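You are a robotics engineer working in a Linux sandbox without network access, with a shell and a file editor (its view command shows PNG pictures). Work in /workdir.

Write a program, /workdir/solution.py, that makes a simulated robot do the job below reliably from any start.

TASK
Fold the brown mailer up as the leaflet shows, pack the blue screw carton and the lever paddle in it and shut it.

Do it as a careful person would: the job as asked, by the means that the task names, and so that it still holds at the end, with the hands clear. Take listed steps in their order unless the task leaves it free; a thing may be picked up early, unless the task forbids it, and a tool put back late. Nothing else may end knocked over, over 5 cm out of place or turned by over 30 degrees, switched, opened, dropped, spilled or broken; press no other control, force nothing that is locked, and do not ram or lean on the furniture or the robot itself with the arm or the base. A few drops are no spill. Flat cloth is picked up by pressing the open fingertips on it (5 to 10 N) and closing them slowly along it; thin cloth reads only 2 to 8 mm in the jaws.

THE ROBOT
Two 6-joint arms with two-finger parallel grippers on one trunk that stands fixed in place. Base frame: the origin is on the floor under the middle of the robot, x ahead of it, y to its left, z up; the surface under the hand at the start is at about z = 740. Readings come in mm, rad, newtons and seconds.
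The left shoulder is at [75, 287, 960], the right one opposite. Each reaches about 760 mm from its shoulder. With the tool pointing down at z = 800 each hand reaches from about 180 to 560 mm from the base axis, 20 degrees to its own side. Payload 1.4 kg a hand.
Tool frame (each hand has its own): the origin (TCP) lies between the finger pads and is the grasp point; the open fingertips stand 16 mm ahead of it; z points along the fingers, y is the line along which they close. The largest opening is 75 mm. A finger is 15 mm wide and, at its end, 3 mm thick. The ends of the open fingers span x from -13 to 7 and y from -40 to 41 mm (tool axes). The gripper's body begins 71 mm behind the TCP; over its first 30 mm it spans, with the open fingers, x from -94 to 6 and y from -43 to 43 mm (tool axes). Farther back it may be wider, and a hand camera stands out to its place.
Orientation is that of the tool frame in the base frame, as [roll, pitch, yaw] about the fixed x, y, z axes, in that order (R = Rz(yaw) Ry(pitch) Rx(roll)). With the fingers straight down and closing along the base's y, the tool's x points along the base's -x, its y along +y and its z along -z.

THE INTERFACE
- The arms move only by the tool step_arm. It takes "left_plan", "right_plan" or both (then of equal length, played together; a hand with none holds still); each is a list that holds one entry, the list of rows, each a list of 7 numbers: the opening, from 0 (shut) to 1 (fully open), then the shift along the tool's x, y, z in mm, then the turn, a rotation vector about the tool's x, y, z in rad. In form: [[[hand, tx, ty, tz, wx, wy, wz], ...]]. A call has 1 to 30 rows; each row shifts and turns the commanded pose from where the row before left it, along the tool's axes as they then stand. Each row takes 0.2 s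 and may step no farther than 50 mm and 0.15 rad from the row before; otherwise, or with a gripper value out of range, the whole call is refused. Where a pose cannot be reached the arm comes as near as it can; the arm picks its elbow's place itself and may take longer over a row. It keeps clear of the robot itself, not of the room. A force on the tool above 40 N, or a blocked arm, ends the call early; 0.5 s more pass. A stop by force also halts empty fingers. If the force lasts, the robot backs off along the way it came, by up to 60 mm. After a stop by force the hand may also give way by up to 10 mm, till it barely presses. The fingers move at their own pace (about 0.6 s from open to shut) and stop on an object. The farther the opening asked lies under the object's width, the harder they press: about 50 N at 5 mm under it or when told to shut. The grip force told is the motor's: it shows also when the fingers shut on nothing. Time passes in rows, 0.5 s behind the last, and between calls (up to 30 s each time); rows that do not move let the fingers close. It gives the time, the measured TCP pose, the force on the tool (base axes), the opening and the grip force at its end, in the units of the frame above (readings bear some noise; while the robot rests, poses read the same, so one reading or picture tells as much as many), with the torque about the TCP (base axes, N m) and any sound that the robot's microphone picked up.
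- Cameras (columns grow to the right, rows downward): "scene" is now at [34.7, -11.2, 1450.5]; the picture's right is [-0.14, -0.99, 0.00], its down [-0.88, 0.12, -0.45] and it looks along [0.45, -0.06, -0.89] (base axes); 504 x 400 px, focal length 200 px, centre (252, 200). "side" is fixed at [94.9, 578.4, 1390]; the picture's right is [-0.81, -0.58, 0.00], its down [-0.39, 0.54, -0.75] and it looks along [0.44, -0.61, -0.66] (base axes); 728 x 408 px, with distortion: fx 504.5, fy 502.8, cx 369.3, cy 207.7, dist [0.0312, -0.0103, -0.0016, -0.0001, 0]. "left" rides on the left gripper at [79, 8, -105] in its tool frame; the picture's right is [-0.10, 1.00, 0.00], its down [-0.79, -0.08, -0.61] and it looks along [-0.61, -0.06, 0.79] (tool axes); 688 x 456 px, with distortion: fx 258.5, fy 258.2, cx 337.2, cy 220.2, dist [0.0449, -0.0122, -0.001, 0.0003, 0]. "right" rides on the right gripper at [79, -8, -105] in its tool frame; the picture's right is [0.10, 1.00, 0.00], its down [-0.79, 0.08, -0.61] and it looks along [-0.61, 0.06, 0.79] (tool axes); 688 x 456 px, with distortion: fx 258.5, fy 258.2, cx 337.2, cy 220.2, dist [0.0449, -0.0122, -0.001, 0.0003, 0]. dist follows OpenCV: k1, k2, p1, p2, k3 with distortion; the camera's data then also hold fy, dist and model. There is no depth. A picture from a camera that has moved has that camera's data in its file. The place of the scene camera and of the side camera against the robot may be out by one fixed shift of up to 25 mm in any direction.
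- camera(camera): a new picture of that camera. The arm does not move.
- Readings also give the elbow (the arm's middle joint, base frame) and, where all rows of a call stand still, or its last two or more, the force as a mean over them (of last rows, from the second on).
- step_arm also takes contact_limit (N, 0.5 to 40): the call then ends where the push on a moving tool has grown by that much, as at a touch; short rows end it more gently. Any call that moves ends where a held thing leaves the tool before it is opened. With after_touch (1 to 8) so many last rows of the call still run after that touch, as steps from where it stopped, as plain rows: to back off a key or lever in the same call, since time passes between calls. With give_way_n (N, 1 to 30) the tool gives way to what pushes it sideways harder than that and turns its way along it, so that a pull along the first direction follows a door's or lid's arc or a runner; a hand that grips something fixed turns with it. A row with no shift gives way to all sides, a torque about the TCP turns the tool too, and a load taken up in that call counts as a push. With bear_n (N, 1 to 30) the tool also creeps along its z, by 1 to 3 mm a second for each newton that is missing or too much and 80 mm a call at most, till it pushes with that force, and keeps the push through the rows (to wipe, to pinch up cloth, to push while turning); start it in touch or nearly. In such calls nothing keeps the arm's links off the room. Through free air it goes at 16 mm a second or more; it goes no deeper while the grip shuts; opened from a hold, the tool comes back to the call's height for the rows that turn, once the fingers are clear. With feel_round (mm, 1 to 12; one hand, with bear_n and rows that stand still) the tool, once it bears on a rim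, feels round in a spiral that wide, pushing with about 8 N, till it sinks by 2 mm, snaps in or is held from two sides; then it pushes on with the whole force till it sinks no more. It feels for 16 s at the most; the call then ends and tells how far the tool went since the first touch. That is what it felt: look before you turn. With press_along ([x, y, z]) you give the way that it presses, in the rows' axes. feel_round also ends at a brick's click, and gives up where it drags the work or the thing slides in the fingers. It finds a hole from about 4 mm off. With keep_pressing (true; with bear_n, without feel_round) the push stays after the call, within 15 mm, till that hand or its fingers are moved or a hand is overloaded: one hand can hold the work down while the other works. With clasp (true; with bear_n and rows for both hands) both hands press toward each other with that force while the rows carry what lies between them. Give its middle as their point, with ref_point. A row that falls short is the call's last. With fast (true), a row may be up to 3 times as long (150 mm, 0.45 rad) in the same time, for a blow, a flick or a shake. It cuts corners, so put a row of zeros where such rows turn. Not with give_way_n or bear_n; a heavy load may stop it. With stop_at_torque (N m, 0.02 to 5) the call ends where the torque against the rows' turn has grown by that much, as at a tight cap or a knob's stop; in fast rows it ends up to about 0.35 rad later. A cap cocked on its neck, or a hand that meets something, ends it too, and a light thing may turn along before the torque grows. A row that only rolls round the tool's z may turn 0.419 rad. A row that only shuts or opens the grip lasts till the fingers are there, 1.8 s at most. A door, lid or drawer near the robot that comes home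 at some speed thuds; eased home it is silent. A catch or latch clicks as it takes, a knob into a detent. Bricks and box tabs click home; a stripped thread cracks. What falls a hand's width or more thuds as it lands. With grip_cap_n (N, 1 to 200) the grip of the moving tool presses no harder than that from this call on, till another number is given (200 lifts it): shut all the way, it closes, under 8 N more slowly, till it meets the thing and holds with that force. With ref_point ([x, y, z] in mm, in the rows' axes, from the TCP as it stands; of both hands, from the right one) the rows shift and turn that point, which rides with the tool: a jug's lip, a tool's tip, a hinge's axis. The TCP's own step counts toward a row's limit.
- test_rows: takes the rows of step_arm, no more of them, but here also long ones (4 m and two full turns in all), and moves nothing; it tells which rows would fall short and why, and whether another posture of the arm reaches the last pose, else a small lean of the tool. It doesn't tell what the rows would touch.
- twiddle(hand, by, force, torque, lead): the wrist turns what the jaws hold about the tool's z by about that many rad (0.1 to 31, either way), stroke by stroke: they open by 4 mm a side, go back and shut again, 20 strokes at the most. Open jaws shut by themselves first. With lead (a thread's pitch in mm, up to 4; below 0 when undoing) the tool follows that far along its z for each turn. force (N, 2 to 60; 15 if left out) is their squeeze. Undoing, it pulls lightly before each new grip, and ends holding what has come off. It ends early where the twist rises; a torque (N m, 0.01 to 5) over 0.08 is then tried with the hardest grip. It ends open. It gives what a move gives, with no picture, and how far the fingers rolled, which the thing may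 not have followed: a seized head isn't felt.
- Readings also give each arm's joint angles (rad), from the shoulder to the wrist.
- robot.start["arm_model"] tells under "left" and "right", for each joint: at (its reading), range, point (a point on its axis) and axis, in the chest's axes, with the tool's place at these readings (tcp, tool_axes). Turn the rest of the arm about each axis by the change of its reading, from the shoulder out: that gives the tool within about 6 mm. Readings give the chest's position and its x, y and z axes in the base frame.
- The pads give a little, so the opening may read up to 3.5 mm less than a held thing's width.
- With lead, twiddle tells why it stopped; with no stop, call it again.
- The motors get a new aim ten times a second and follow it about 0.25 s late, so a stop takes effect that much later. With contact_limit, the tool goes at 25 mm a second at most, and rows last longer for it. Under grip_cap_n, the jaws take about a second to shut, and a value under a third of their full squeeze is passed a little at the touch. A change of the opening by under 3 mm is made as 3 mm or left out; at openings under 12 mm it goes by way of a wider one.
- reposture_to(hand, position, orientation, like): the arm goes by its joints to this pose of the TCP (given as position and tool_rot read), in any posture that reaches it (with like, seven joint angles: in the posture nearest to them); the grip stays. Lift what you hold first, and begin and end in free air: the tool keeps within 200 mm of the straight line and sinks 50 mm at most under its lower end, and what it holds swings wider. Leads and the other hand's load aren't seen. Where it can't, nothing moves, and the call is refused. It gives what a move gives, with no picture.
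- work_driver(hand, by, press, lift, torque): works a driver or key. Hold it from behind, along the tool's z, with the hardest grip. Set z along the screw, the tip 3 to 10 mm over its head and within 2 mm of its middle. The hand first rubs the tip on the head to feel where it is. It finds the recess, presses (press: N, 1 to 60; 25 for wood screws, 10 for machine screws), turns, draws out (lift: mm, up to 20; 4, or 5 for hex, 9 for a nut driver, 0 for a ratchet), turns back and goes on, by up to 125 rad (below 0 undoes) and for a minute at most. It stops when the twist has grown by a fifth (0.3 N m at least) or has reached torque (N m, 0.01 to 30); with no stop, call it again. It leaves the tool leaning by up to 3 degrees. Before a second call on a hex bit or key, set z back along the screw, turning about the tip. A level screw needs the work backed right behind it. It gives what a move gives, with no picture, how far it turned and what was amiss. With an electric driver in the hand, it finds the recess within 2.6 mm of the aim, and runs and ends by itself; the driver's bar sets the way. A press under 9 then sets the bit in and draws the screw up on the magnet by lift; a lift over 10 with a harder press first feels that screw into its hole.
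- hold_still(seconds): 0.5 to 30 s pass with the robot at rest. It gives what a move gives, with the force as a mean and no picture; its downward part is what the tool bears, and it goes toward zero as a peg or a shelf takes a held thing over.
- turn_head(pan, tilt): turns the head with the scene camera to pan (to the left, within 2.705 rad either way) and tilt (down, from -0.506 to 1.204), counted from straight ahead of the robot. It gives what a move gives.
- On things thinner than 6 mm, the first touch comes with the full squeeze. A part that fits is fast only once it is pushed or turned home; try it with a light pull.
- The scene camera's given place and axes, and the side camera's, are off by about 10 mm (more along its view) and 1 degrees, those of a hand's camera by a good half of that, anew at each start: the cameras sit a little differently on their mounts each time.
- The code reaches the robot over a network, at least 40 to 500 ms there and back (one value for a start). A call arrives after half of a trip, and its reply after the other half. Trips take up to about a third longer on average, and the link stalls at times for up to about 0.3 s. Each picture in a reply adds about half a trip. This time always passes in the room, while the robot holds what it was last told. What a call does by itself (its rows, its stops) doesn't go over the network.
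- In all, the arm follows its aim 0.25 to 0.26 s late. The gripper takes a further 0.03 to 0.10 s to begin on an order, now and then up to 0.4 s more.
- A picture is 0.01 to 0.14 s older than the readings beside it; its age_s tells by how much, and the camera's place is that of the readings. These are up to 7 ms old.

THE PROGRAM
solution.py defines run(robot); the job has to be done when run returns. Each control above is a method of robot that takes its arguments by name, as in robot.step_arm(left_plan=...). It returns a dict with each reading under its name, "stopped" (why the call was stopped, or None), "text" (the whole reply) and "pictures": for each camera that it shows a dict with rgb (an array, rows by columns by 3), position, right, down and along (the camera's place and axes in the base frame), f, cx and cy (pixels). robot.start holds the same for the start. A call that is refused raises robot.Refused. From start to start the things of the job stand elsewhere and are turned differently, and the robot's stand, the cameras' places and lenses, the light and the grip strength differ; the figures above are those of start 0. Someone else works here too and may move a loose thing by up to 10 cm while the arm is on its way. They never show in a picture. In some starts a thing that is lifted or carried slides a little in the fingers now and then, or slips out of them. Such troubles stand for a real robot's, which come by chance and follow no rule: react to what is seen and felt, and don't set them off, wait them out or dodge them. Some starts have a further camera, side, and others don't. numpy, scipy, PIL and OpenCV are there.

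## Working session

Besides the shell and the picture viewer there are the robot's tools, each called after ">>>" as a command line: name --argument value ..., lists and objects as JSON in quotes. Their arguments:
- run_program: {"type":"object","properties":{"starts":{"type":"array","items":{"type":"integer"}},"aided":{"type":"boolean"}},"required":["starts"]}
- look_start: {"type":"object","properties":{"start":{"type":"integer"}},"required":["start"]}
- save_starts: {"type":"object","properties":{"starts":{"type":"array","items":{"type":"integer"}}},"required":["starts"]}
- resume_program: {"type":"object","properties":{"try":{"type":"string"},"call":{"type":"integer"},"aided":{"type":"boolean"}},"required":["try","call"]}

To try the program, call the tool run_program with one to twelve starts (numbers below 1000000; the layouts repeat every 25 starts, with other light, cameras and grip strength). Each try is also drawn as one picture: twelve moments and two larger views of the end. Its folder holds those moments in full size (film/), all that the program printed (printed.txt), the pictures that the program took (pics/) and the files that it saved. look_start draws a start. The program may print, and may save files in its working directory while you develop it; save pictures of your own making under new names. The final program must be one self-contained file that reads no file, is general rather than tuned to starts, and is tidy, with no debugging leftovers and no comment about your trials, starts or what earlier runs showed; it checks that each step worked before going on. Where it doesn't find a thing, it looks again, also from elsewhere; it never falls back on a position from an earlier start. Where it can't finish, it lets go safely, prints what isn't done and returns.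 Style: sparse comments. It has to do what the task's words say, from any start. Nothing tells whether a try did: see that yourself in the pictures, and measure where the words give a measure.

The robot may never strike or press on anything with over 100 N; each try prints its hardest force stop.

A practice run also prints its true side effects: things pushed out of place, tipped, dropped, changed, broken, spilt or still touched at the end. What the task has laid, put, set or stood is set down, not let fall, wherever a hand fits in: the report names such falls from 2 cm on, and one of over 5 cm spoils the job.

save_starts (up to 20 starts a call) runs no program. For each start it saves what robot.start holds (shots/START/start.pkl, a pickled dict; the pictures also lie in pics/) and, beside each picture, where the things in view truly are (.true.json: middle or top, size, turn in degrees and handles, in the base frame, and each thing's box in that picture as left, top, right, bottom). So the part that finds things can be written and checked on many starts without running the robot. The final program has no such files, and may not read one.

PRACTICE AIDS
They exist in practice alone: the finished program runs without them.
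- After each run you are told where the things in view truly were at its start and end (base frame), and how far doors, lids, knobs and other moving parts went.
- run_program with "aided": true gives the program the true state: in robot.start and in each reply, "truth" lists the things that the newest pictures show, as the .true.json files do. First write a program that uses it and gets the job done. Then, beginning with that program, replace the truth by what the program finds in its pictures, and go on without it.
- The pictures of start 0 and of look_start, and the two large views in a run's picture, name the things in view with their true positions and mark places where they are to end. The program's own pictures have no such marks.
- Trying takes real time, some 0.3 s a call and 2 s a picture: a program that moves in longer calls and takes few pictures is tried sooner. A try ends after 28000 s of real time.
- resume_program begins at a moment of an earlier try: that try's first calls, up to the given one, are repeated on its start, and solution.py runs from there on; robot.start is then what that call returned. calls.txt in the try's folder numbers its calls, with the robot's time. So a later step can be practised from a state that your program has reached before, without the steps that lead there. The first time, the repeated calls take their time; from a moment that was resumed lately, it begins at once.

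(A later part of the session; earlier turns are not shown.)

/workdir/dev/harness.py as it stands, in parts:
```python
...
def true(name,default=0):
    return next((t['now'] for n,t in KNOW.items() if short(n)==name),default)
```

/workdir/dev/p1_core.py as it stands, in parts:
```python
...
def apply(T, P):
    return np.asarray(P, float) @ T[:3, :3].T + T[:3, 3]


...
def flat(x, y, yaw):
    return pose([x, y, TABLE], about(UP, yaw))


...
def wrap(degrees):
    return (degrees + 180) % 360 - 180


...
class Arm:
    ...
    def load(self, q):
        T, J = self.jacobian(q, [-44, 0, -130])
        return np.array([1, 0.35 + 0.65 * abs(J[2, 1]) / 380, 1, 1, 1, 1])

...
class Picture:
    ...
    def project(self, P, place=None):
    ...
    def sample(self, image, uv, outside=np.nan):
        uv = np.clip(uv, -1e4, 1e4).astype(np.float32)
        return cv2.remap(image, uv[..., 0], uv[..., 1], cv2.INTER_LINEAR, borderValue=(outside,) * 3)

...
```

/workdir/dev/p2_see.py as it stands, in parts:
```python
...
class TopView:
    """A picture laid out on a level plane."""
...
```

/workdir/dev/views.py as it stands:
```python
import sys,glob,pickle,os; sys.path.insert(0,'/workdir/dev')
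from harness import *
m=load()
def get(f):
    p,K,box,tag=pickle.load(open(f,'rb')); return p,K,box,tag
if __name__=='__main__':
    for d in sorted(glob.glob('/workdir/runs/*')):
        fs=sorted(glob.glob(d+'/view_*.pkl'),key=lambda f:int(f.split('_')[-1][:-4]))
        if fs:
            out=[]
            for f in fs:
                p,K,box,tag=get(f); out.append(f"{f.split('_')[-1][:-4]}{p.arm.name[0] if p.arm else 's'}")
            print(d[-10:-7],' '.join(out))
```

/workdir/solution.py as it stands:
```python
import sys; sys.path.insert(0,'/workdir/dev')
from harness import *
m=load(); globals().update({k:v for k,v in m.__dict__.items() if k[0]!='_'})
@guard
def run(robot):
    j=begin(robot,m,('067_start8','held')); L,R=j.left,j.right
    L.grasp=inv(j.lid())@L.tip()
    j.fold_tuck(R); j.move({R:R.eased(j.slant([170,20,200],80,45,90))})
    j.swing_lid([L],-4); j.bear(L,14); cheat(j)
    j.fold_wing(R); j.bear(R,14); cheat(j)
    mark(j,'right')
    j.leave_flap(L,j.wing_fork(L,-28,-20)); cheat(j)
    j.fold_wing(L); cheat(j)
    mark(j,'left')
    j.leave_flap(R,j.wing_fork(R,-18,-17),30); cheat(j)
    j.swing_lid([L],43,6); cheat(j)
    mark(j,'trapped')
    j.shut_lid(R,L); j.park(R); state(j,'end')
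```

View /workdir/v/s.jpg

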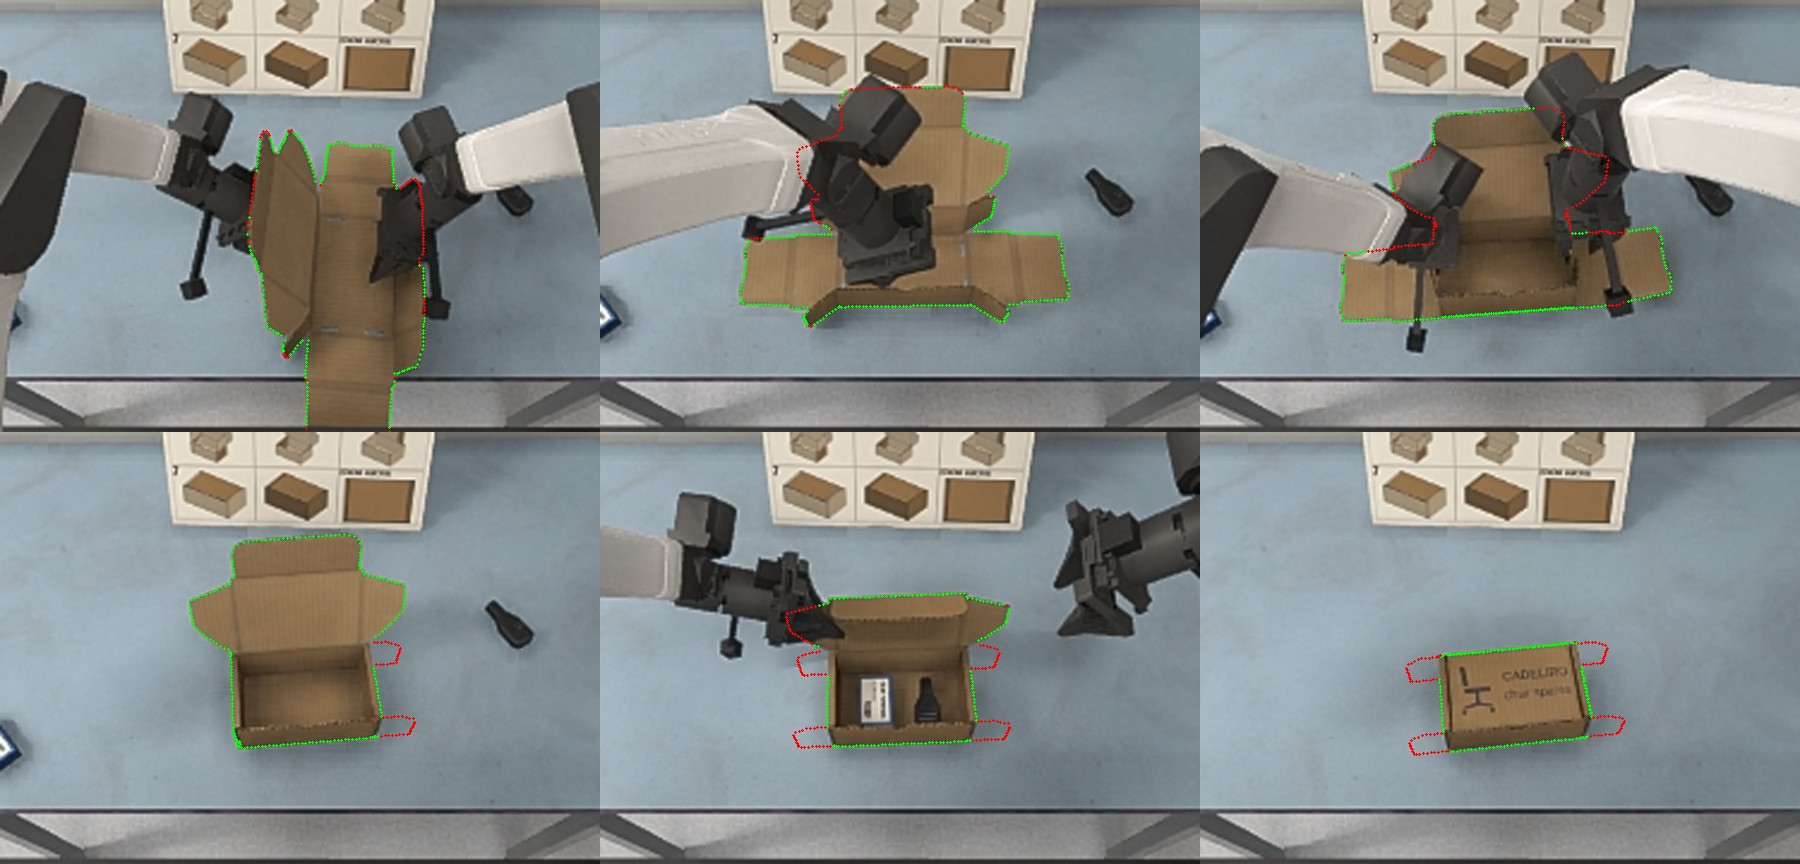

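```bash
cd /workdir; cat runs/033_start8/log.txt | cut -c1-170; head -22 runs/038_start8/log.txt | cut -c1-170; python - <<'E'
import json,glob,numpy as np,sys,pickle
sys.path.insert(0,'/workdir/dev')
from views import *
for k in range(25):
    T={}
    for f in glob.glob(f'/workdir/shots/{k}/pics/*.true.json'):
        d=json.load(open(f)); d=d if isinstance(d,list) else d.get('things',d)
        for t in d: T[t['name']]=t
    S=pickle.load(open(f'/workdir/shots/{k}/start.pkl','rb')); p=m.Picture(S['pictures']['scene']); v=m.TopView(p,x=(150,600),y=(-560,560),size=3)
    blue=((v.tone<-0.55)&(v.light>60)).mean(1); edge=v.xy[np.argmax(blue>0.5*blue.max()),0,0]
    b=T['brown mailer']
    print(k,'edge',edge,'mailer',b['centre'][:2],'lam',m.wrap(b['yaw']+90),*[(n[:6],T[n]['centre'][:2],T[n]['yaw']) for n in T if 'mailer' not in n],len(S['pictures']))
E
```

```text
#47 hover | box [426.0, -13.0, 741.0] -79.0 0 | 
     tip [29.5  2.7 10.6] goal [32.5  0.   8.3] rot err [ 0.2  0.4 -0. ] open 75.0 grip 0.1
#48 landed | box [426.0, -13.0, 742.0] -79.0 0 | 
     tip [35.8 -5.8  0.6] goal [32.5  0.   2.3] rot err [-1.3 -0.6 -0.1] open 74.9 grip 0.1
#49 loaded | box [426.0, -13.0, 742.0] -79.0 0 | 
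     tip [ 38.  -10.7  -2.5] goal [35.8 -5.8  0.6] rot err [-0.9 -0.6  0.1] open 74.9 grip 0.0
#50 loaded | box [426.0, -13.0, 741.0] -79.0 0 | 
     tip [ 38.4 -11.3  -3.6] goal [ 38.  -10.7  -2.5] rot err [-0.1 -0.2  0. ] open 74.9 grip 0.1
#51 squeezed | box [425.0, -13.0, 742.0] -79.0 0 | 
     tip [34.1  1.8  1.6] goal [34.   0.   2.3] rot err [-0.5 -0.1 -0. ] open 67.7 grip 13.2
#53 stroke | box [425.0, -13.0, 741.0] -79.0 0 | front=36
     tip [25.1  4.6 24.8] goal [28.7  0.  21.8] rot err [ 0.8  1.1 -0.2] open 63.7 grip 8.0
#55 back | box [425.0, -13.0, 742.0] -79.0 0 | front=14
     tip [43.   0.5  4.8] goal [37.5  0.   2.3] rot err [ 0.4 -0.1 -1. ] open 74.6 grip 0.0
#56 squeezed | box [424.0, -13.0, 742.0] -79.0 0 | front=14
     tip [36.   0.3  1.2] goal [34.   0.   2.3] rot err [-1.5 -0.1 -0.1] open 62.5 grip 12.5
#58 stroke | box [424.0, -13.0, 741.0] -79.0 0 | front=60
     tip [21.4  4.8 28.4] goal [23.2  0.  24.7] rot err [ 1.   0.6 -0.2] open 60.0 grip 8.9
#60 back | box [424.0, -13.0, 742.0] -79.0 0 | front=29
     tip [45.3  0.4  4.7] goal [37.5  0.   2.3] rot err [-0.  -0.2 -0.9] open 74.9 grip 0.2
#61 squeezed | box [421.0, -13.0, 742.0] -79.0 0 | front=29
     tip [35.4  0.   2.1] goal [34.   0.   2.3] rot err [-1.4  0.3 -0.2] open 58.7 grip 5.1
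#63 stroke | box [420.0, -13.0, 741.0] -79.0 0 | front=120
     tip [ 4.8  4.  10.8] goal [21.8  0.  23.5] rot err [ 1.5  5.4 -1.1] open 11.3 grip 0.1
#65 back | box [422.0, -12.0, 742.0] -79.0 0 | front=62
     tip [43.4 -1.3  4.6] goal [37.5  0.   2.3] rot err [ 0.  -0.2 -0.8] open 74.9 grip 0.1
#66 squeezed | box [422.0, -12.0, 742.0] -79.0 0 | front=62
     tip [31.4 -0.6  2.2] goal [27.5  0.   2.6] rot err [-1.5  0.1 -0.9] open 54.7 grip 0.1
#67 pinching | box [421.0, -12.0, 742.0] -79.0 0 | front=66
     tip [20.4 -0.6  2.9] goal [21.3  0.   3.8] rot err [-0.5 -0.2 -0.2] open 28.3 grip 0.0
#68 pinching | box [421.0, -12.0, 742.0] -79.0 0 | front=91
     tip [5.  2.9 8.2] goal [8.1 0.  3.8] rot err [-0.2  0.3 -0.1] open 2.4 grip 54.7
#69 pinched | box [421.0, -12.0, 741.0] -79.0 0 | front=91
     tip [5.1 2.7 8.5] goal [8.1 0.  3.8] rot err [-0.1  0.3 -0.2] open 2.4 grip 54.7
== checkpoint pinched call 69 t 121.4
== checkpoint end call 69 t 121.4
real s 80.6 {'step_arm': array([21., 71., 46.]), 'camera': array([ 7., 10.,  0.])}
#73 carried | box [393.0, -74.0, 741.0] -5.0 0 | front=62
     believed box was off by [-4.9 -5. ] 0.1
lift 0 28
#76 hover | box [393.0, -74.0, 741.0] -5.0 0 | 
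     tip [30.4  0.7  5.4] goal [29.5 -0.   6. ] rot err [ 0.3  0.1 -0.1] F [ 1.9 19.6  4.1] open 75.0 grip 0.0
#77 landed | box [393.0, -74.0, 741.0] -5.0 0 | 
     tip [30.5  0.8 -0.3] goal [29.5 -0.  -0. ] rot err [ 0.1 -0.5 -0.4] F [ -0.2   2.4 -20.3] open 74.9 grip 0.0
#78 loaded | box [393.0, -74.0, 742.0] -5.0 0 | 
     tip [31.4  0.1 -1.3] goal [30.5  0.8 -0.3] rot err [-0.2 -0.3  0. ] F [ -2.5   2.  -30.3] open 74.9 grip 0.0
#79 loaded | box [393.0, -74.0, 742.0] -5.0 0 | 
     tip [31.6  0.5 -2. ] goal [31.4  0.1 -1.3] rot err [ 0.1 -0.1  0. ] F [ -2.8   2.2 -30.4] open 74.9 grip 0.0
#80 squeezed | box [394.0, -73.0, 742.0] -5.0 0 | 
     tip [32.  -0.3  0.4] goal [32.2  0.   0.1] rot err [0.8 0.1 0.2] F [ -5.9  -0.2 -30.1] open 65.0 grip 14.8
#82 stroke | box [394.0, -73.0, 742.0] -5.0 0 | tuck flap=42
     tip [23.2 -0.3 19.4] goal [26.6  0.  20.1] rot err [-0.   1.1  0.6] F [-16.4 -17.7 -30.1] open 61.9 grip 8.1
#84 back | box [394.0, -73.0, 742.0] -5.0 0 | tuck flap=18
     tip [39.7 -0.8  2.2] goal [37.5 -0.  -0. ] rot err [-0.9 -0.6  0. ] F [  1.6   2.5 -21. ] open 74.9 grip 0.1
#85 squeezed | box [394.0, -72.0, 742.0] -5.0 0 | tuck flap=18
     tip [31.6  0.   0.9] goal [32.2  0.   0.1] rot err [0.2 0.3 0.1] F [ -8.5 -15.1 -30.1] open 61.6 grip 10.1
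#87 stroke | box [394.0, -72.0, 742.0] -5.0 0 | tuck flap=64
     tip [21.4 -0.4 19.1] goal [24.3  0.  20.5] rot err [-0.2  0.7  0.5] F [-15.4 -15.5 -29.8] open 55.9 grip 7.7
#89 back | box [394.0, -72.0, 742.0] -5.0 0 | tuck flap=30
0 edge 243 mailer [409.0, -14.0] lam 30.0 ('blue s', [405.0, 286.0], 154.0) ('lever ', [397.0, -335.0], -112.0) 4
1 edge 267 mailer [423.0, -30.0] lam 19.0 ('blue s', [521.0, 347.0], 57.0) ('lever ', [348.0, -388.0], -156.0) 4
2 edge 246 mailer [396.0, -123.0] lam -14.0 ('blue s', [472.0, 226.0], 32.0) ('lever ', [532.0, -405.0], -69.0) 4
3 edge 288 mailer [449.0, -89.0] lam 11.0 ('blue s', [570.0, 259.0], 81.0) ('lever ', [362.0, -327.0], 29.0) 4
4 edge 267 mailer [449.0, -25.0] lam -43.0 ('blue s', [421.0, 287.0], -122.0) ('lever ', [425.0, -332.0], -180.0) 4
5 edge 234 mailer [333.0, 52.0] lam 26.0 ('blue s', [319.0, 394.0], 158.0) ('lever ', [400.0, -252.0], 44.0) 4
6 edge 285 mailer [440.0, 163.0] lam -129.0 ('blue s', [615.0, 385.0], 148.0) ('lever ', [486.0, -238.0], 71.0) 4
7 edge 240 mailer [423.0, -167.0] lam 65.0 ('blue s', [339.0, 257.0], 139.0) ('lever ', [400.0, -535.0], 35.0) 4
8 edge 231 mailer [426.0, -13.0] lam 11.0 ('blue s', [332.0, 430.0], -137.0) ('lever ', [528.0, -310.0], -148.0) 4
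9 edge 192 mailer [405.0, -69.0] lam -92.0 ('blue s', [424.0, 200.0], -14.0) ('lever ', [269.0, -423.0], -164.0) 4
10 edge 330 mailer [544.0, -71.0] lam -134.0 ('blue s', [516.0, 201.0], 173.0) ('lever ', [454.0, -538.0], -157.0) 4
11 edge 273 mailer [441.0, 53.0] lam 36.0 ('blue s', [494.0, 451.0], -24.0) ('lever ', [436.0, -191.0], -34.0) 4
12 edge 285 mailer [435.0, 82.0] lam -13.0 ('blue s', [395.0, 345.0], -47.0) ('lever ', [666.0, -160.0], -92.0) 4
13 edge 231 mailer [447.0, -45.0] lam -55.0 ('blue s', [396.0, 209.0], 31.0) ('lever ', [280.0, -260.0], -26.0) 4
14 edge 240 mailer [422.0, 19.0] lam -19.0 ('blue s', [329.0, 334.0], 147.0) ('lever ', [480.0, -321.0], 10.0) 4
15 edge 216 mailer [395.0, 48.0] lam 34.0 ('blue s', [311.0, 351.0], -17.0) ('lever ', [519.0, -405.0], 100.0) 4
16 edge 252 mailer [402.0, -59.0] lam 26.0 ('blue s', [438.0, 294.0], 100.0) ('lever ', [338.0, -378.0], 148.0) 4
17 edge 201 mailer [357.0, -41.0] lam 39.0 ('blue s', [348.0, 232.0], 166.0) ('lever ', [270.0, -320.0], 40.0) 4
18 edge 303 mailer [464.0, 69.0] lam 12.0 ('blue s', [563.0, 434.0], 68.0) ('lever ', [475.0, -302.0], -13.0) 4
19 edge 225 mailer [338.0, -75.0] lam 23.0 ('blue s', [257.0, 211.0], -113.0) ('lever ', [513.0, -335.0], -167.0) 4
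20 edge 189 mailer [371.0, 19.0] lam -31.0 ('blue s', [306.0, 284.0], -162.0) ('lever ', [279.0, -282.0], 33.0) 4
21 edge 333 mailer [474.0, -111.0] lam -8.0 ('blue s', [452.0, 204.0], -177.0) ('lever ', [512.0, -486.0], -46.0) 4
22 edge 312 mailer [512.0, -150.0] lam -119.0 ('blue s', [454.0, 175.0], -38.0) ('lever ', [456.0, -500.0], 20.0) 4
23 edge 312 mailer [434.0, 96.0] lam -40.0 ('blue s', [424.0, 425.0], -148.0) ('lever ', [398.0, -224.0], -114.0) 4
24 edge 261 mailer [446.0, -204.0] lam 54.0 ('blue s', [433.0, 177.0], -47.0) ('lever ', [390.0, -438.0], -60.0) 4
```

```bash
cd /workdir; cat dry.py; cat dev/coll.py
```

```text
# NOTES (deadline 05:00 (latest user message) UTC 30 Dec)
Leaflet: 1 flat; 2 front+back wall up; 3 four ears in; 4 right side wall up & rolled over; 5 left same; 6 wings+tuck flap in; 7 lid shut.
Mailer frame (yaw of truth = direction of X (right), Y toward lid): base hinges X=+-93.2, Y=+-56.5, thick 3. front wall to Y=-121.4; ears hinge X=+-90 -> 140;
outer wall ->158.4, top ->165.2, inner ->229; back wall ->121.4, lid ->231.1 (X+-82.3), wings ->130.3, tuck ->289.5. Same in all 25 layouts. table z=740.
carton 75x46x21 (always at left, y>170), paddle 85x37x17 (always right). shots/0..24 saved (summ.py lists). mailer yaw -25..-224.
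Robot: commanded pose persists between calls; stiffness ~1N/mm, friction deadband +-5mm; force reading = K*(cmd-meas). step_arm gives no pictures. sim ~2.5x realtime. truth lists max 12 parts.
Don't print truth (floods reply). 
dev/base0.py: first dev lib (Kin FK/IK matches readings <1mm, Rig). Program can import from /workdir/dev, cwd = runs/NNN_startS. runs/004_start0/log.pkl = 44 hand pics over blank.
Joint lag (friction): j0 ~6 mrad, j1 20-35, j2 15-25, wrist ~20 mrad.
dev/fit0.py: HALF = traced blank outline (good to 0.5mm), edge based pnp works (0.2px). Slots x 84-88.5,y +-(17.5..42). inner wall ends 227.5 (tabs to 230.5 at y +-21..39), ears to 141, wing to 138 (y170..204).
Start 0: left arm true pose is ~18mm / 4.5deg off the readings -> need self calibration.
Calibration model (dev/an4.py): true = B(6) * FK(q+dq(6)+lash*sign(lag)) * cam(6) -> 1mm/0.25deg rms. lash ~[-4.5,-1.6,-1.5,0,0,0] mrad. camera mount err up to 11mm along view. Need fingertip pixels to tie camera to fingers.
Each run_program start costs ~1.5k tokens of output. Machine may restart: keep work in files.
'X hand out of reach' in reply ends the call early for both hands -> cmd tracking lost (resync with reposture_to). Lag start1: j0 +-6, j1 +20/-28, j2 +12/-19, j3 +-20, j4 +-20, j5 +-13 mrad (noise 3-4).
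kp probably [80,80,80,10,10,10] (very soft wrist: ~0.17 N/mm radial with tool down). No matplotlib.
Finger (tool frame): camera-side edge straight x=+7 from z=16 to -55; tip x -4..7; other edge 45deg to (-48,-27) then to (-92,-42). thickness 3 at tip, ~10 at 25mm back, ~26 at z=-45. roll axis at x=-44, wrist cylinder r~25 z -85..-200; camera cube 20mm at (79,8,-105) on a rod.
import solution,harness
harness.dry(solution.m,solution.run)
"""dev only: rough sphere model of the arms"""
import numpy as np
S=np.array([[3,1.5,1.5,11,5,1],[3,-4,3,-4,8,1],[3,-8,5,-22,12,1],[3,-28,5,-25,9,1],[3,-5,12,-50,13,1],[3,-45,10,-48,15,1],[3,-80,12,-52,14,1],
 [3,-10,26,-85,17,0],[3,-78,26,-85,17,0],[3,-44,22,-85,20,0],[3,-44,0,-115,28,0],[3,-44,0,-145,28,0],[3,84,0,-112,15,0],[3,45,0,-114,8,0],[3,15,0,-114,8,0],
 [2,5,0,-1,34,0],[1,70,3,9,31,0],[1,67,0,-31,31,0],[0,1,19,6,34,0],[0,0,10,-61,24,0],[0,0,0,-131,24,0],[0,0,16,-235,42,0]],float)
LK=S[:,0].astype(int)
def unit(v): return v/np.linalg.norm(v)
def frames(a,q):
    T,ax,pt=a.chain(q); c=T[:3,:3]@[-44,0,-166]+T[:3,3]; x=ax[4]*np.sign(ax[4]@(pt[4]-c))
    def F(o,z,x):
        z=unit(z); x=unit(x-z*(x@z)); M=np.eye(4); M[:3,:3]=np.array([x,np.cross(z,x),z]).T; M[:3,3]=o; return M
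    u=np.cross(x,ax[3])
    return np.array([F(pt[3],pt[3]-pt[2],np.cross(ax[3],pt[3]-pt[2])),F(c,u*np.sign(u@(c-pt[3])),x),F(c,T[:3,2],x),T])
def balls(a,q,g):
    F=frames(a,q)[LK]; out=[]
    for s in (1,-1):
        p=S[:,1:4]*[1,s,1]+s*g*37.5*S[:,5:6]*[0,1,0]; out.append(np.einsum('sij,sj->si',F[:,:3,:3],p)+F[:,:3,3])
    return np.concatenate(out),np.r_[S[:,4],S[:,4]]
def clear(L,qL,gL,R,qR,gR):
    (a,r),(b,_)=balls(L,qL,gL),balls(R,qR,gR)
    p=np.r_[a,b]; d=np.stack([p[:,0]-170,np.abs(p[:,2]-850)-35],-1)
    return (np.linalg.norm(a[:,None]-b[None],axis=-1)-r[:,None]-r).min(),(np.linalg.norm(np.maximum(d,0),axis=-1)-np.r_[r,r]).min()
_P={}
def panel_points(m):
    import cv2
    if not _P:
        for n,(_,_,_,poly) in m.PANELS.items():
            poly=np.array(poly,float); pts=[a+(b-a)*t for a,b in zip(poly,np.roll(poly,-1,0)) for t in np.linspace(0,1,2+int(np.linalg.norm(b-a)/5))]
            lo,hi=poly.min(0),poly.max(0)
            pts+=[(x,y) for x in np.arange(lo[0],hi[0],8) for y in np.arange(lo[1],hi[1],8) if cv2.pointPolygonTest(poly.astype(np.float32),(float(x),float(y)),False)>0]
            _P[n]=np.c_[np.array(pts),np.full(len(pts),1.5)]
    return _P
def to_box(m,arm,q,g,box,angles,rmin=11,skip=()):
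    """least clearance of the hand's bigger spheres to the panels: (mm, panel, sphere index)"""
    b,r=balls(arm,q,g); b=m.apply(arm.footing(arm.cal),b); idx=np.nonzero(r>=rmin)[0]; best=(1e9,)
    for n,T in m.folded(angles).items():
        if n in skip or n[0] in skip: continue
        d=np.linalg.norm(m.apply(box@T,panel_points(m)[n])[:,None]-b[idx],axis=-1).min(0)-r[idx]-1.5
        if d.min()<best[0]: best=(round(float(d.min())),n,int(idx[d.argmin()]%len(S)))
    return best
def to_table(arm,q,g):
    b,r=balls(arm,q,g); return round(float((b[:,2]-r)[r>=8].min()-740))
```

```bash
cd /workdir; for r in 054 055 057 063 065 066 067; do echo "--- $r"; grep -v -E '^(import|from|m=load|@guard|def run)' runs/${r}_start8/solution.py; done; grep -E '^#' runs/055_start8/log.txt | head -24 | cut -c1-200; grep -E '^#' runs/065_start8/log.txt | cut -c1-40,60-220
```

```text
--- 054
    j=begin(robot,m,('041_start8','P2')); L,R=j.left,j.right
    j.park(L); j.steady(R); dbg('held',R,None)
    j.fold_ear(L,-1,1); j.turn_ear(L,-1); need(j,Lfe=65,Lbe=65)
    mark(j,'left')
    j.release(R,110); j.park(R); j.steady(L); dbg('held',L,None)
    j.fold_ear(R,1,1); j.turn_ear(R,1); need(j,Rfe=65,Rbe=65); dbg('held',L,None)
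    mark(j,'ears')
    j.lift_side(R); need(j)
    mark(j,'lifted')
    for f in (-1,1): j.right_wall(R,1,f); dbg('righted',R,None)
    mark(j,'righted'); need(j)
    j.roll_side(R); dbg('done',R,None,('scene','right'))
--- 055
    j=begin(robot,m,('054_start8','left')); L,R=j.left,j.right
    j.release(R,110); j.park(R); j.steady(L); dbg('held',L,None)
    j.fold_ear(R,1,1); j.turn_ear(R,1); need(j,Rfe=65,Rbe=65)
    mark(j,'ears')
    j.lift_side(R); need(j)
    mark(j,'lifted')
    for f in (-1,1): j.right_wall(R,1,f); dbg('righted',R,None)
    need(j); mark(j,'righted')
    j.roll_side(R); dbg('done',R,None,('scene','right'))
--- 057
    j=begin(robot,m,('055_start8','lifted')); L,R=j.left,j.right
    j.release(L,110); j.right_wall(L,1,23); j.jaws({L:0},grip_cap_n=30); j.bear(L,16); dbg('clamped',L,None)
    need(j,back=84); j.right_wall(R,-1,90-true('front',85)); j.let_go(R)
    need(j,back=84,front=84); mark(j,'righted')
    j.roll_side(R); dbg('done',R,None,('scene','right'))
--- 063
    j=begin(robot,m,('062_start8','end')); L,R=j.left,j.right
    fork=Fork(R,j.hinge(("outer",1)),1); F=fork.frame; u=F[:3,0]
    def press(v,h=0,n=0,g=None,T=None,lean=0,**o):
        T=R.tip() if T is None else T
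        T=pose(T[:3,3]-2.5*UP-u*0.2*(h-n),about(F[:3,1],-lean)@T[:3,:3])
        f=-v*UP-h*u
        j.follow({R:[T]},push={R:np.r_[f+n*u,np.cross(T[:3,:3]@[4,0,-87],f)]},grips=None if g is None else {R:[g/75]},rest=2,**o)
    for k,(v,h,g) in enumerate(((24,10,22),(26,14,22),(28,8,22))):
        press(v,h,0,g,grip_cap_n=200); dbg(f'{v} {h}',R,F); note(j.sounds, true('Rwall top'))
        if j.sounds: break
    j.follow({R:[R.tip()]},grips={R:[0.6]}); dbg('loose',R,F)
    j.rise(R,height=90); dbg('x',R,F,('right','scene'))
--- 065
    j=begin(robot,m,('063_start8','end')); L,R=j.left,j.right
    j.clamp_side(R); j.let_go(L); cheat(j)
    j.lift_side(L); need(j,Linner=10)
    mark(j,'lifted')
    ok=j.roll_side(L); note('latched',ok)
    j.let_go(L,0.55,90); j.let_go(R,0.55,90); j.park(); cheat(j,('scene','side') if 0 else ('scene',))
--- 066
    j=begin(robot,m,('065_start8','end')); L,R=j.left,j.right
    cheat(j)
    j.pack(L,CARTON,flat(332-14.8,430-2.4,-137)); j.park(L); cheat(j)
    j.pack(R,PADDLE,flat(528-14.8,-310-2.4,-148)); j.park(R); cheat(j)
    note({k:(v['centre'],v['yaw'],v['tilt']) for k,v in KNOW.items() if k in('lever paddle','blue screw carton')})
    mark(j,'packed')
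    j.angles={'back':90,'lid':-25}
    j.take_lid(L); j.swing_lid([L],25); L.press=10
    mark(j,'held')
    fork=Fork(R,j.hinge('tuck',-25),1,20)
    note('way',fork.way)
    j.fold_flap(R,fork,22,lambda T:[T@pose([0,0,-30])]); state(j,'tuck',('scene','left'))
    j.leave_flap(R,fork); state(j,'tuck left')
    mark(j,'tuck')
--- 067
    j=begin(robot,m,('066_start8','packed')); L,R=j.left,j.right
    cheat(j)
    j.pack(L,CARTON,flat(374-14.8,472-2.4,-137)); j.park(L); cheat(j)
    note({k:(v['centre'],v['yaw'],v['tilt']) for k,v in KNOW.items() if k in('lever paddle','blue screw carton')})
    mark(j,'packed')
    j.angles={'back':90,'lid':-22}
    j.take_lid(L); j.swing_lid([L],25); L.press=10
    mark(j,'held')
    fork=Fork(R,j.hinge('tuck',-25),1,20)
    j.fold_flap(R,fork,22,lambda T:[T@pose([0,0,-30])]); state(j,'tuck',('scene','left'))
    j.leave_flap(R,fork); state(j,'tuck left')
    mark(j,'tuck')
#201 held | box [402.0, 1.0, 741.0] -90.0 0 | back=80 front=81 Lbe=93 Lfe=79 lid=-27 Rbe=-32 Rfe=-32
#203 start | box [402.0, 1.0, 741.0] -90.0 0 | back=80 front=81 Lbe=93 Lfe=79 Rbe=-32 Rfe=-32
#205 end | box [402.0, 1.0, 741.0] -90.0 0 | back=80 front=81 Lbe=93 Lfe=79 Rbe=79 Rfe=-32
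#207 start | box [402.0, 1.0, 741.0] -90.0 0 | back=80 front=81 Lbe=93 Lfe=79 Rbe=40 Rfe=-32
#209 end | box [402.0, 1.0, 741.0] -90.0 0 | back=67 front=81 Lbe=93 Lfe=79 lid=-27 Rbe=165 Rfe=-32
#211 back | box [402.0, 1.0, 741.0] -90.0 0 | back=67 front=81 Lbe=93 Lfe=79 Rbe=88 Rfe=-32
#214 start | box [402.0, 1.0, 741.0] -90.0 0 | back=67 front=81 Lbe=93 Lfe=79 Rbe=88 Rfe=-32
#215 caught | box [400.0, 1.0, 741.0] -91.0 0 | back=67 front=86 Lbe=93 Lfe=79 Rbe=88 Rfe=12
#216 turned | box [400.0, 1.0, 741.0] -91.0 0 | back=67 front=78 Lbe=93 Lfe=79 Rbe=88 Rfe=153
#221 square | box [400.0, 1.0, 741.0] -91.0 0 | back=67 front=85 Lbe=93 Lfe=79 Rbe=88 Rfe=98
#224 truth | box [400.0, 1.0, 741.0] -91.0 0 | back=67 front=85 Lbe=93 Lfe=79 Rbe=88 Rfe=81
#233 stroke | box [400.0, 1.0, 742.0] -91.0 0 | back=67 front=85 Lbe=93 Lfe=79 Rbe=88 Rfe=81 Rinner=31
#236 stroke | box [400.0, 1.0, 742.0] -91.0 0 | back=67 front=85 Lbe=93 Lfe=79 Rbe=88 Rfe=81 Rinner=43
#239 truth | box [400.0, 1.0, 741.0] -91.0 0 | back=67 front=85 Lbe=93 Lfe=79 Rbe=88 Rfe=81 Rinner=14
#242 ear pinched | box [400.0, 1.0, 741.0] -91.0 0 | back=67 front=85 Lbe=93 Lfe=79 Rbe=88 Rfe=90 Rinner=14
#243 ear pressed | box [401.0, 1.0, 741.0] -91.0 0 | back=67 front=92 Lbe=93 Lfe=79 Rbe=88 Rfe=91 Rinner=14
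#245 righted | box [401.0, 1.0, 741.0] -91.0 0 | back=67 front=91 Lbe=93 Lfe=79 Rbe=88 Rfe=82 Rinner=14
#248 ear pinched | box [401.0, 1.0, 741.0] -91.0 0 | back=67 front=91 Lbe=93 Lfe=79 Rbe=91 Rfe=81 Rinner=14
#249 ear pressed | box [401.0, 1.0, 741.0] -91.0 0 | back=74 front=91 Lbe=93 Lfe=79 Rbe=92 Rfe=81 Rinner=14
#251 righted | box [401.0, 1.0, 741.0] -91.0 0 | back=74 front=91 Lbe=93 Lfe=79 lid=-27 Rbe=88 Rfe=81
#252 truth | box [401.0, 1.0, 741.0] -91.0 0 | back=74 front=91 Lbe=93 Lfe=79 lid=-27 Rbe=88 Rfe=81
#256 over | box [401.0, 1.0, 741.0] -91.0 0 | back=74 front=86 Lbe=93 Lfe=79 lid=-27 Rfe=90 Rinner=66 Router=90 Rwall top=18
#262 in | box [401.0, 1.0, 741.0] -91.0 0 | back=75 front=86 Lbe=93 Lfe=79 lid=-27 Rfe=90 Rinner=118 Router=90 Rwall top=27
#263 pressed | box [401.0, 1.0, 741.0] -91.0 0 | back=75 front=86 Lbe=93 Lfe=79 lid=-27 Rfe=90 Rinner=116 Router=90 Rwall top=35
#300 truth | box [394.0, 1.0, 742.0] -85t=88 Lbe=84 Lfe=79 lid=-27 Rinner=98 Router=90 Rwall top=82
#309 stroke | box [393.0, 1.0, 742.0] -8nt=88 Lbe=84 Lfe=79 Linner=29 Lwall top=2 lid=-27 Rinner=98 Router=90 Rwall top=82
#312 stroke | box [393.0, 1.0, 742.0] -8nt=88 Lbe=84 Lfe=79 Linner=42 lid=-27 Rinner=98 Router=90 Rwall top=82
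#315 truth | box [393.0, 1.0, 742.0] -85t=88 Lfe=79 Linner=16 lid=-27 Rinner=98 Router=90 Rwall top=82
#319 over | box [394.0, 1.0, 741.0] -85.=88 Lbe=90 Lfe=90 Linner=60 Louter=90 Lwall top=28 lid=-27 Rinner=98 Router=90 Rwall top=82
#321 in | box [394.0, 1.0, 741.0] -85.0 8 Lbe=90 Lfe=90 Linner=126 Louter=90 Lwall top=45 Rinner=98 Router=90 Rwall top=82
#322 drag 12 0 15 200 | box [394.0, 1.0,ack=90 front=88 Lbe=90 Lfe=90 Linner=125 Louter=90 Lwall top=46 Rinner=98 Router=90 Rwall top=82
#327 drag 20 2 15 200 | box [394.0, 1.0,ack=90 front=88 Lbe=90 Lfe=90 Linner=117 Louter=90 Lwall top=55 Rinner=98 Router=90 Rwall top=82
#328 drag 22 8 15 200 | box [394.0, 1.0,ack=90 front=88 Lbe=90 Lfe=90 Linner=101 Louter=90 Lwall top=72 Rinner=98 Router=90 Rwall top=82
#329 drag 20 6 0 28 | box [394.0, 1.0, 7k=90 front=88 Lbe=91 Lfe=90 Linner=103 Louter=90 Lwall top=71 Rinner=98 Router=90 Rwall top=82
#330 drag 20 6 0 200 | box [394.0, 0.0, ck=91 front=88 Lbe=90 Lfe=90 Linner=108 Louter=90 Lwall top=72 Rinner=98 Router=90 Rwall top=82
#331 drag 24 14 0 2 | box [394.0, 0.0, 7k=91 front=88 Lbe=90 Lfe=90 Linner=97 Louter=90 Lwall top=83 Rinner=98 Router=90 Rwall top=82
#337 truth | box [394.0, 0.0, 741.0] -850 Linner=96 Louter=90 Lwall top=83 Rinner=98 Router=90 Rwall top=81
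```

```bash
cd /workdir; cat > dev/an13.py <<'E'
import sys; sys.path.insert(0,'/workdir/dev')
from views import *
import json,cv2
globals().update({k:v for k,v in m.__dict__.items() if k[0]!='_' and k not in('load',)})
def truth(k):
    T={}
    for f in glob.glob(f'/workdir/shots/{k}/pics/*.true.json'):
        d=json.load(open(f)); d=d if isinstance(d,list) else d.get('things',d)
        for t in d: T[t['name']]=t
    return T
if __name__=='__main__':
  ims={'lever paddle':[],'blue screw carton':[]}
  for k in range(25):
    T=truth(k); S=pickle.load(open(f'/workdir/shots/{k}/start.pkl','rb'))
    for name in ims:
        t=T[name]; B=flat(*t['centre'][:2],t['yaw'])
        for c in ('left','right'):
            p=Picture(S['pictures'][c]); uv=p.project(np.array(t['centre']))
            if 40<uv[0]<650 and 30<uv[1]<200:
                X,Y=np.meshgrid(np.arange(-75,75,.5),np.arange(60,-60,-.5)); P=apply(B,np.stack([X,Y,0*X+10],-1))
                im=np.nan_to_num(p.sample(p.rgb.astype(np.float32),p.project(P))); im=(255*(im.clip(0,255)/255)**.7).astype(np.uint8)
                e=apply(inv(B),p.place[:3,3]); cv2.putText(im,f'{k} {np.round(e)}',(3,14),0,.45,(255,255,0),1)
                ims[name].append((np.hypot(*e[:2]),im))
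  A=[[im for _,im in sorted(v,key=lambda a:a[0])][:10] for v in ims.values()]; print([len(a) for a in A])
  A=[a+[a[0]*0]*(10-len(a)) for a in A]; A=A[0]+A[1]
  cv2.imwrite('/workdir/v/s.jpg',np.vstack([np.hstack(A[i:i+5]) for i in range(0,20,5)])[:,:,::-1],[1,90])
E
python dev/an13.py
```

```text
[10, 10]
```

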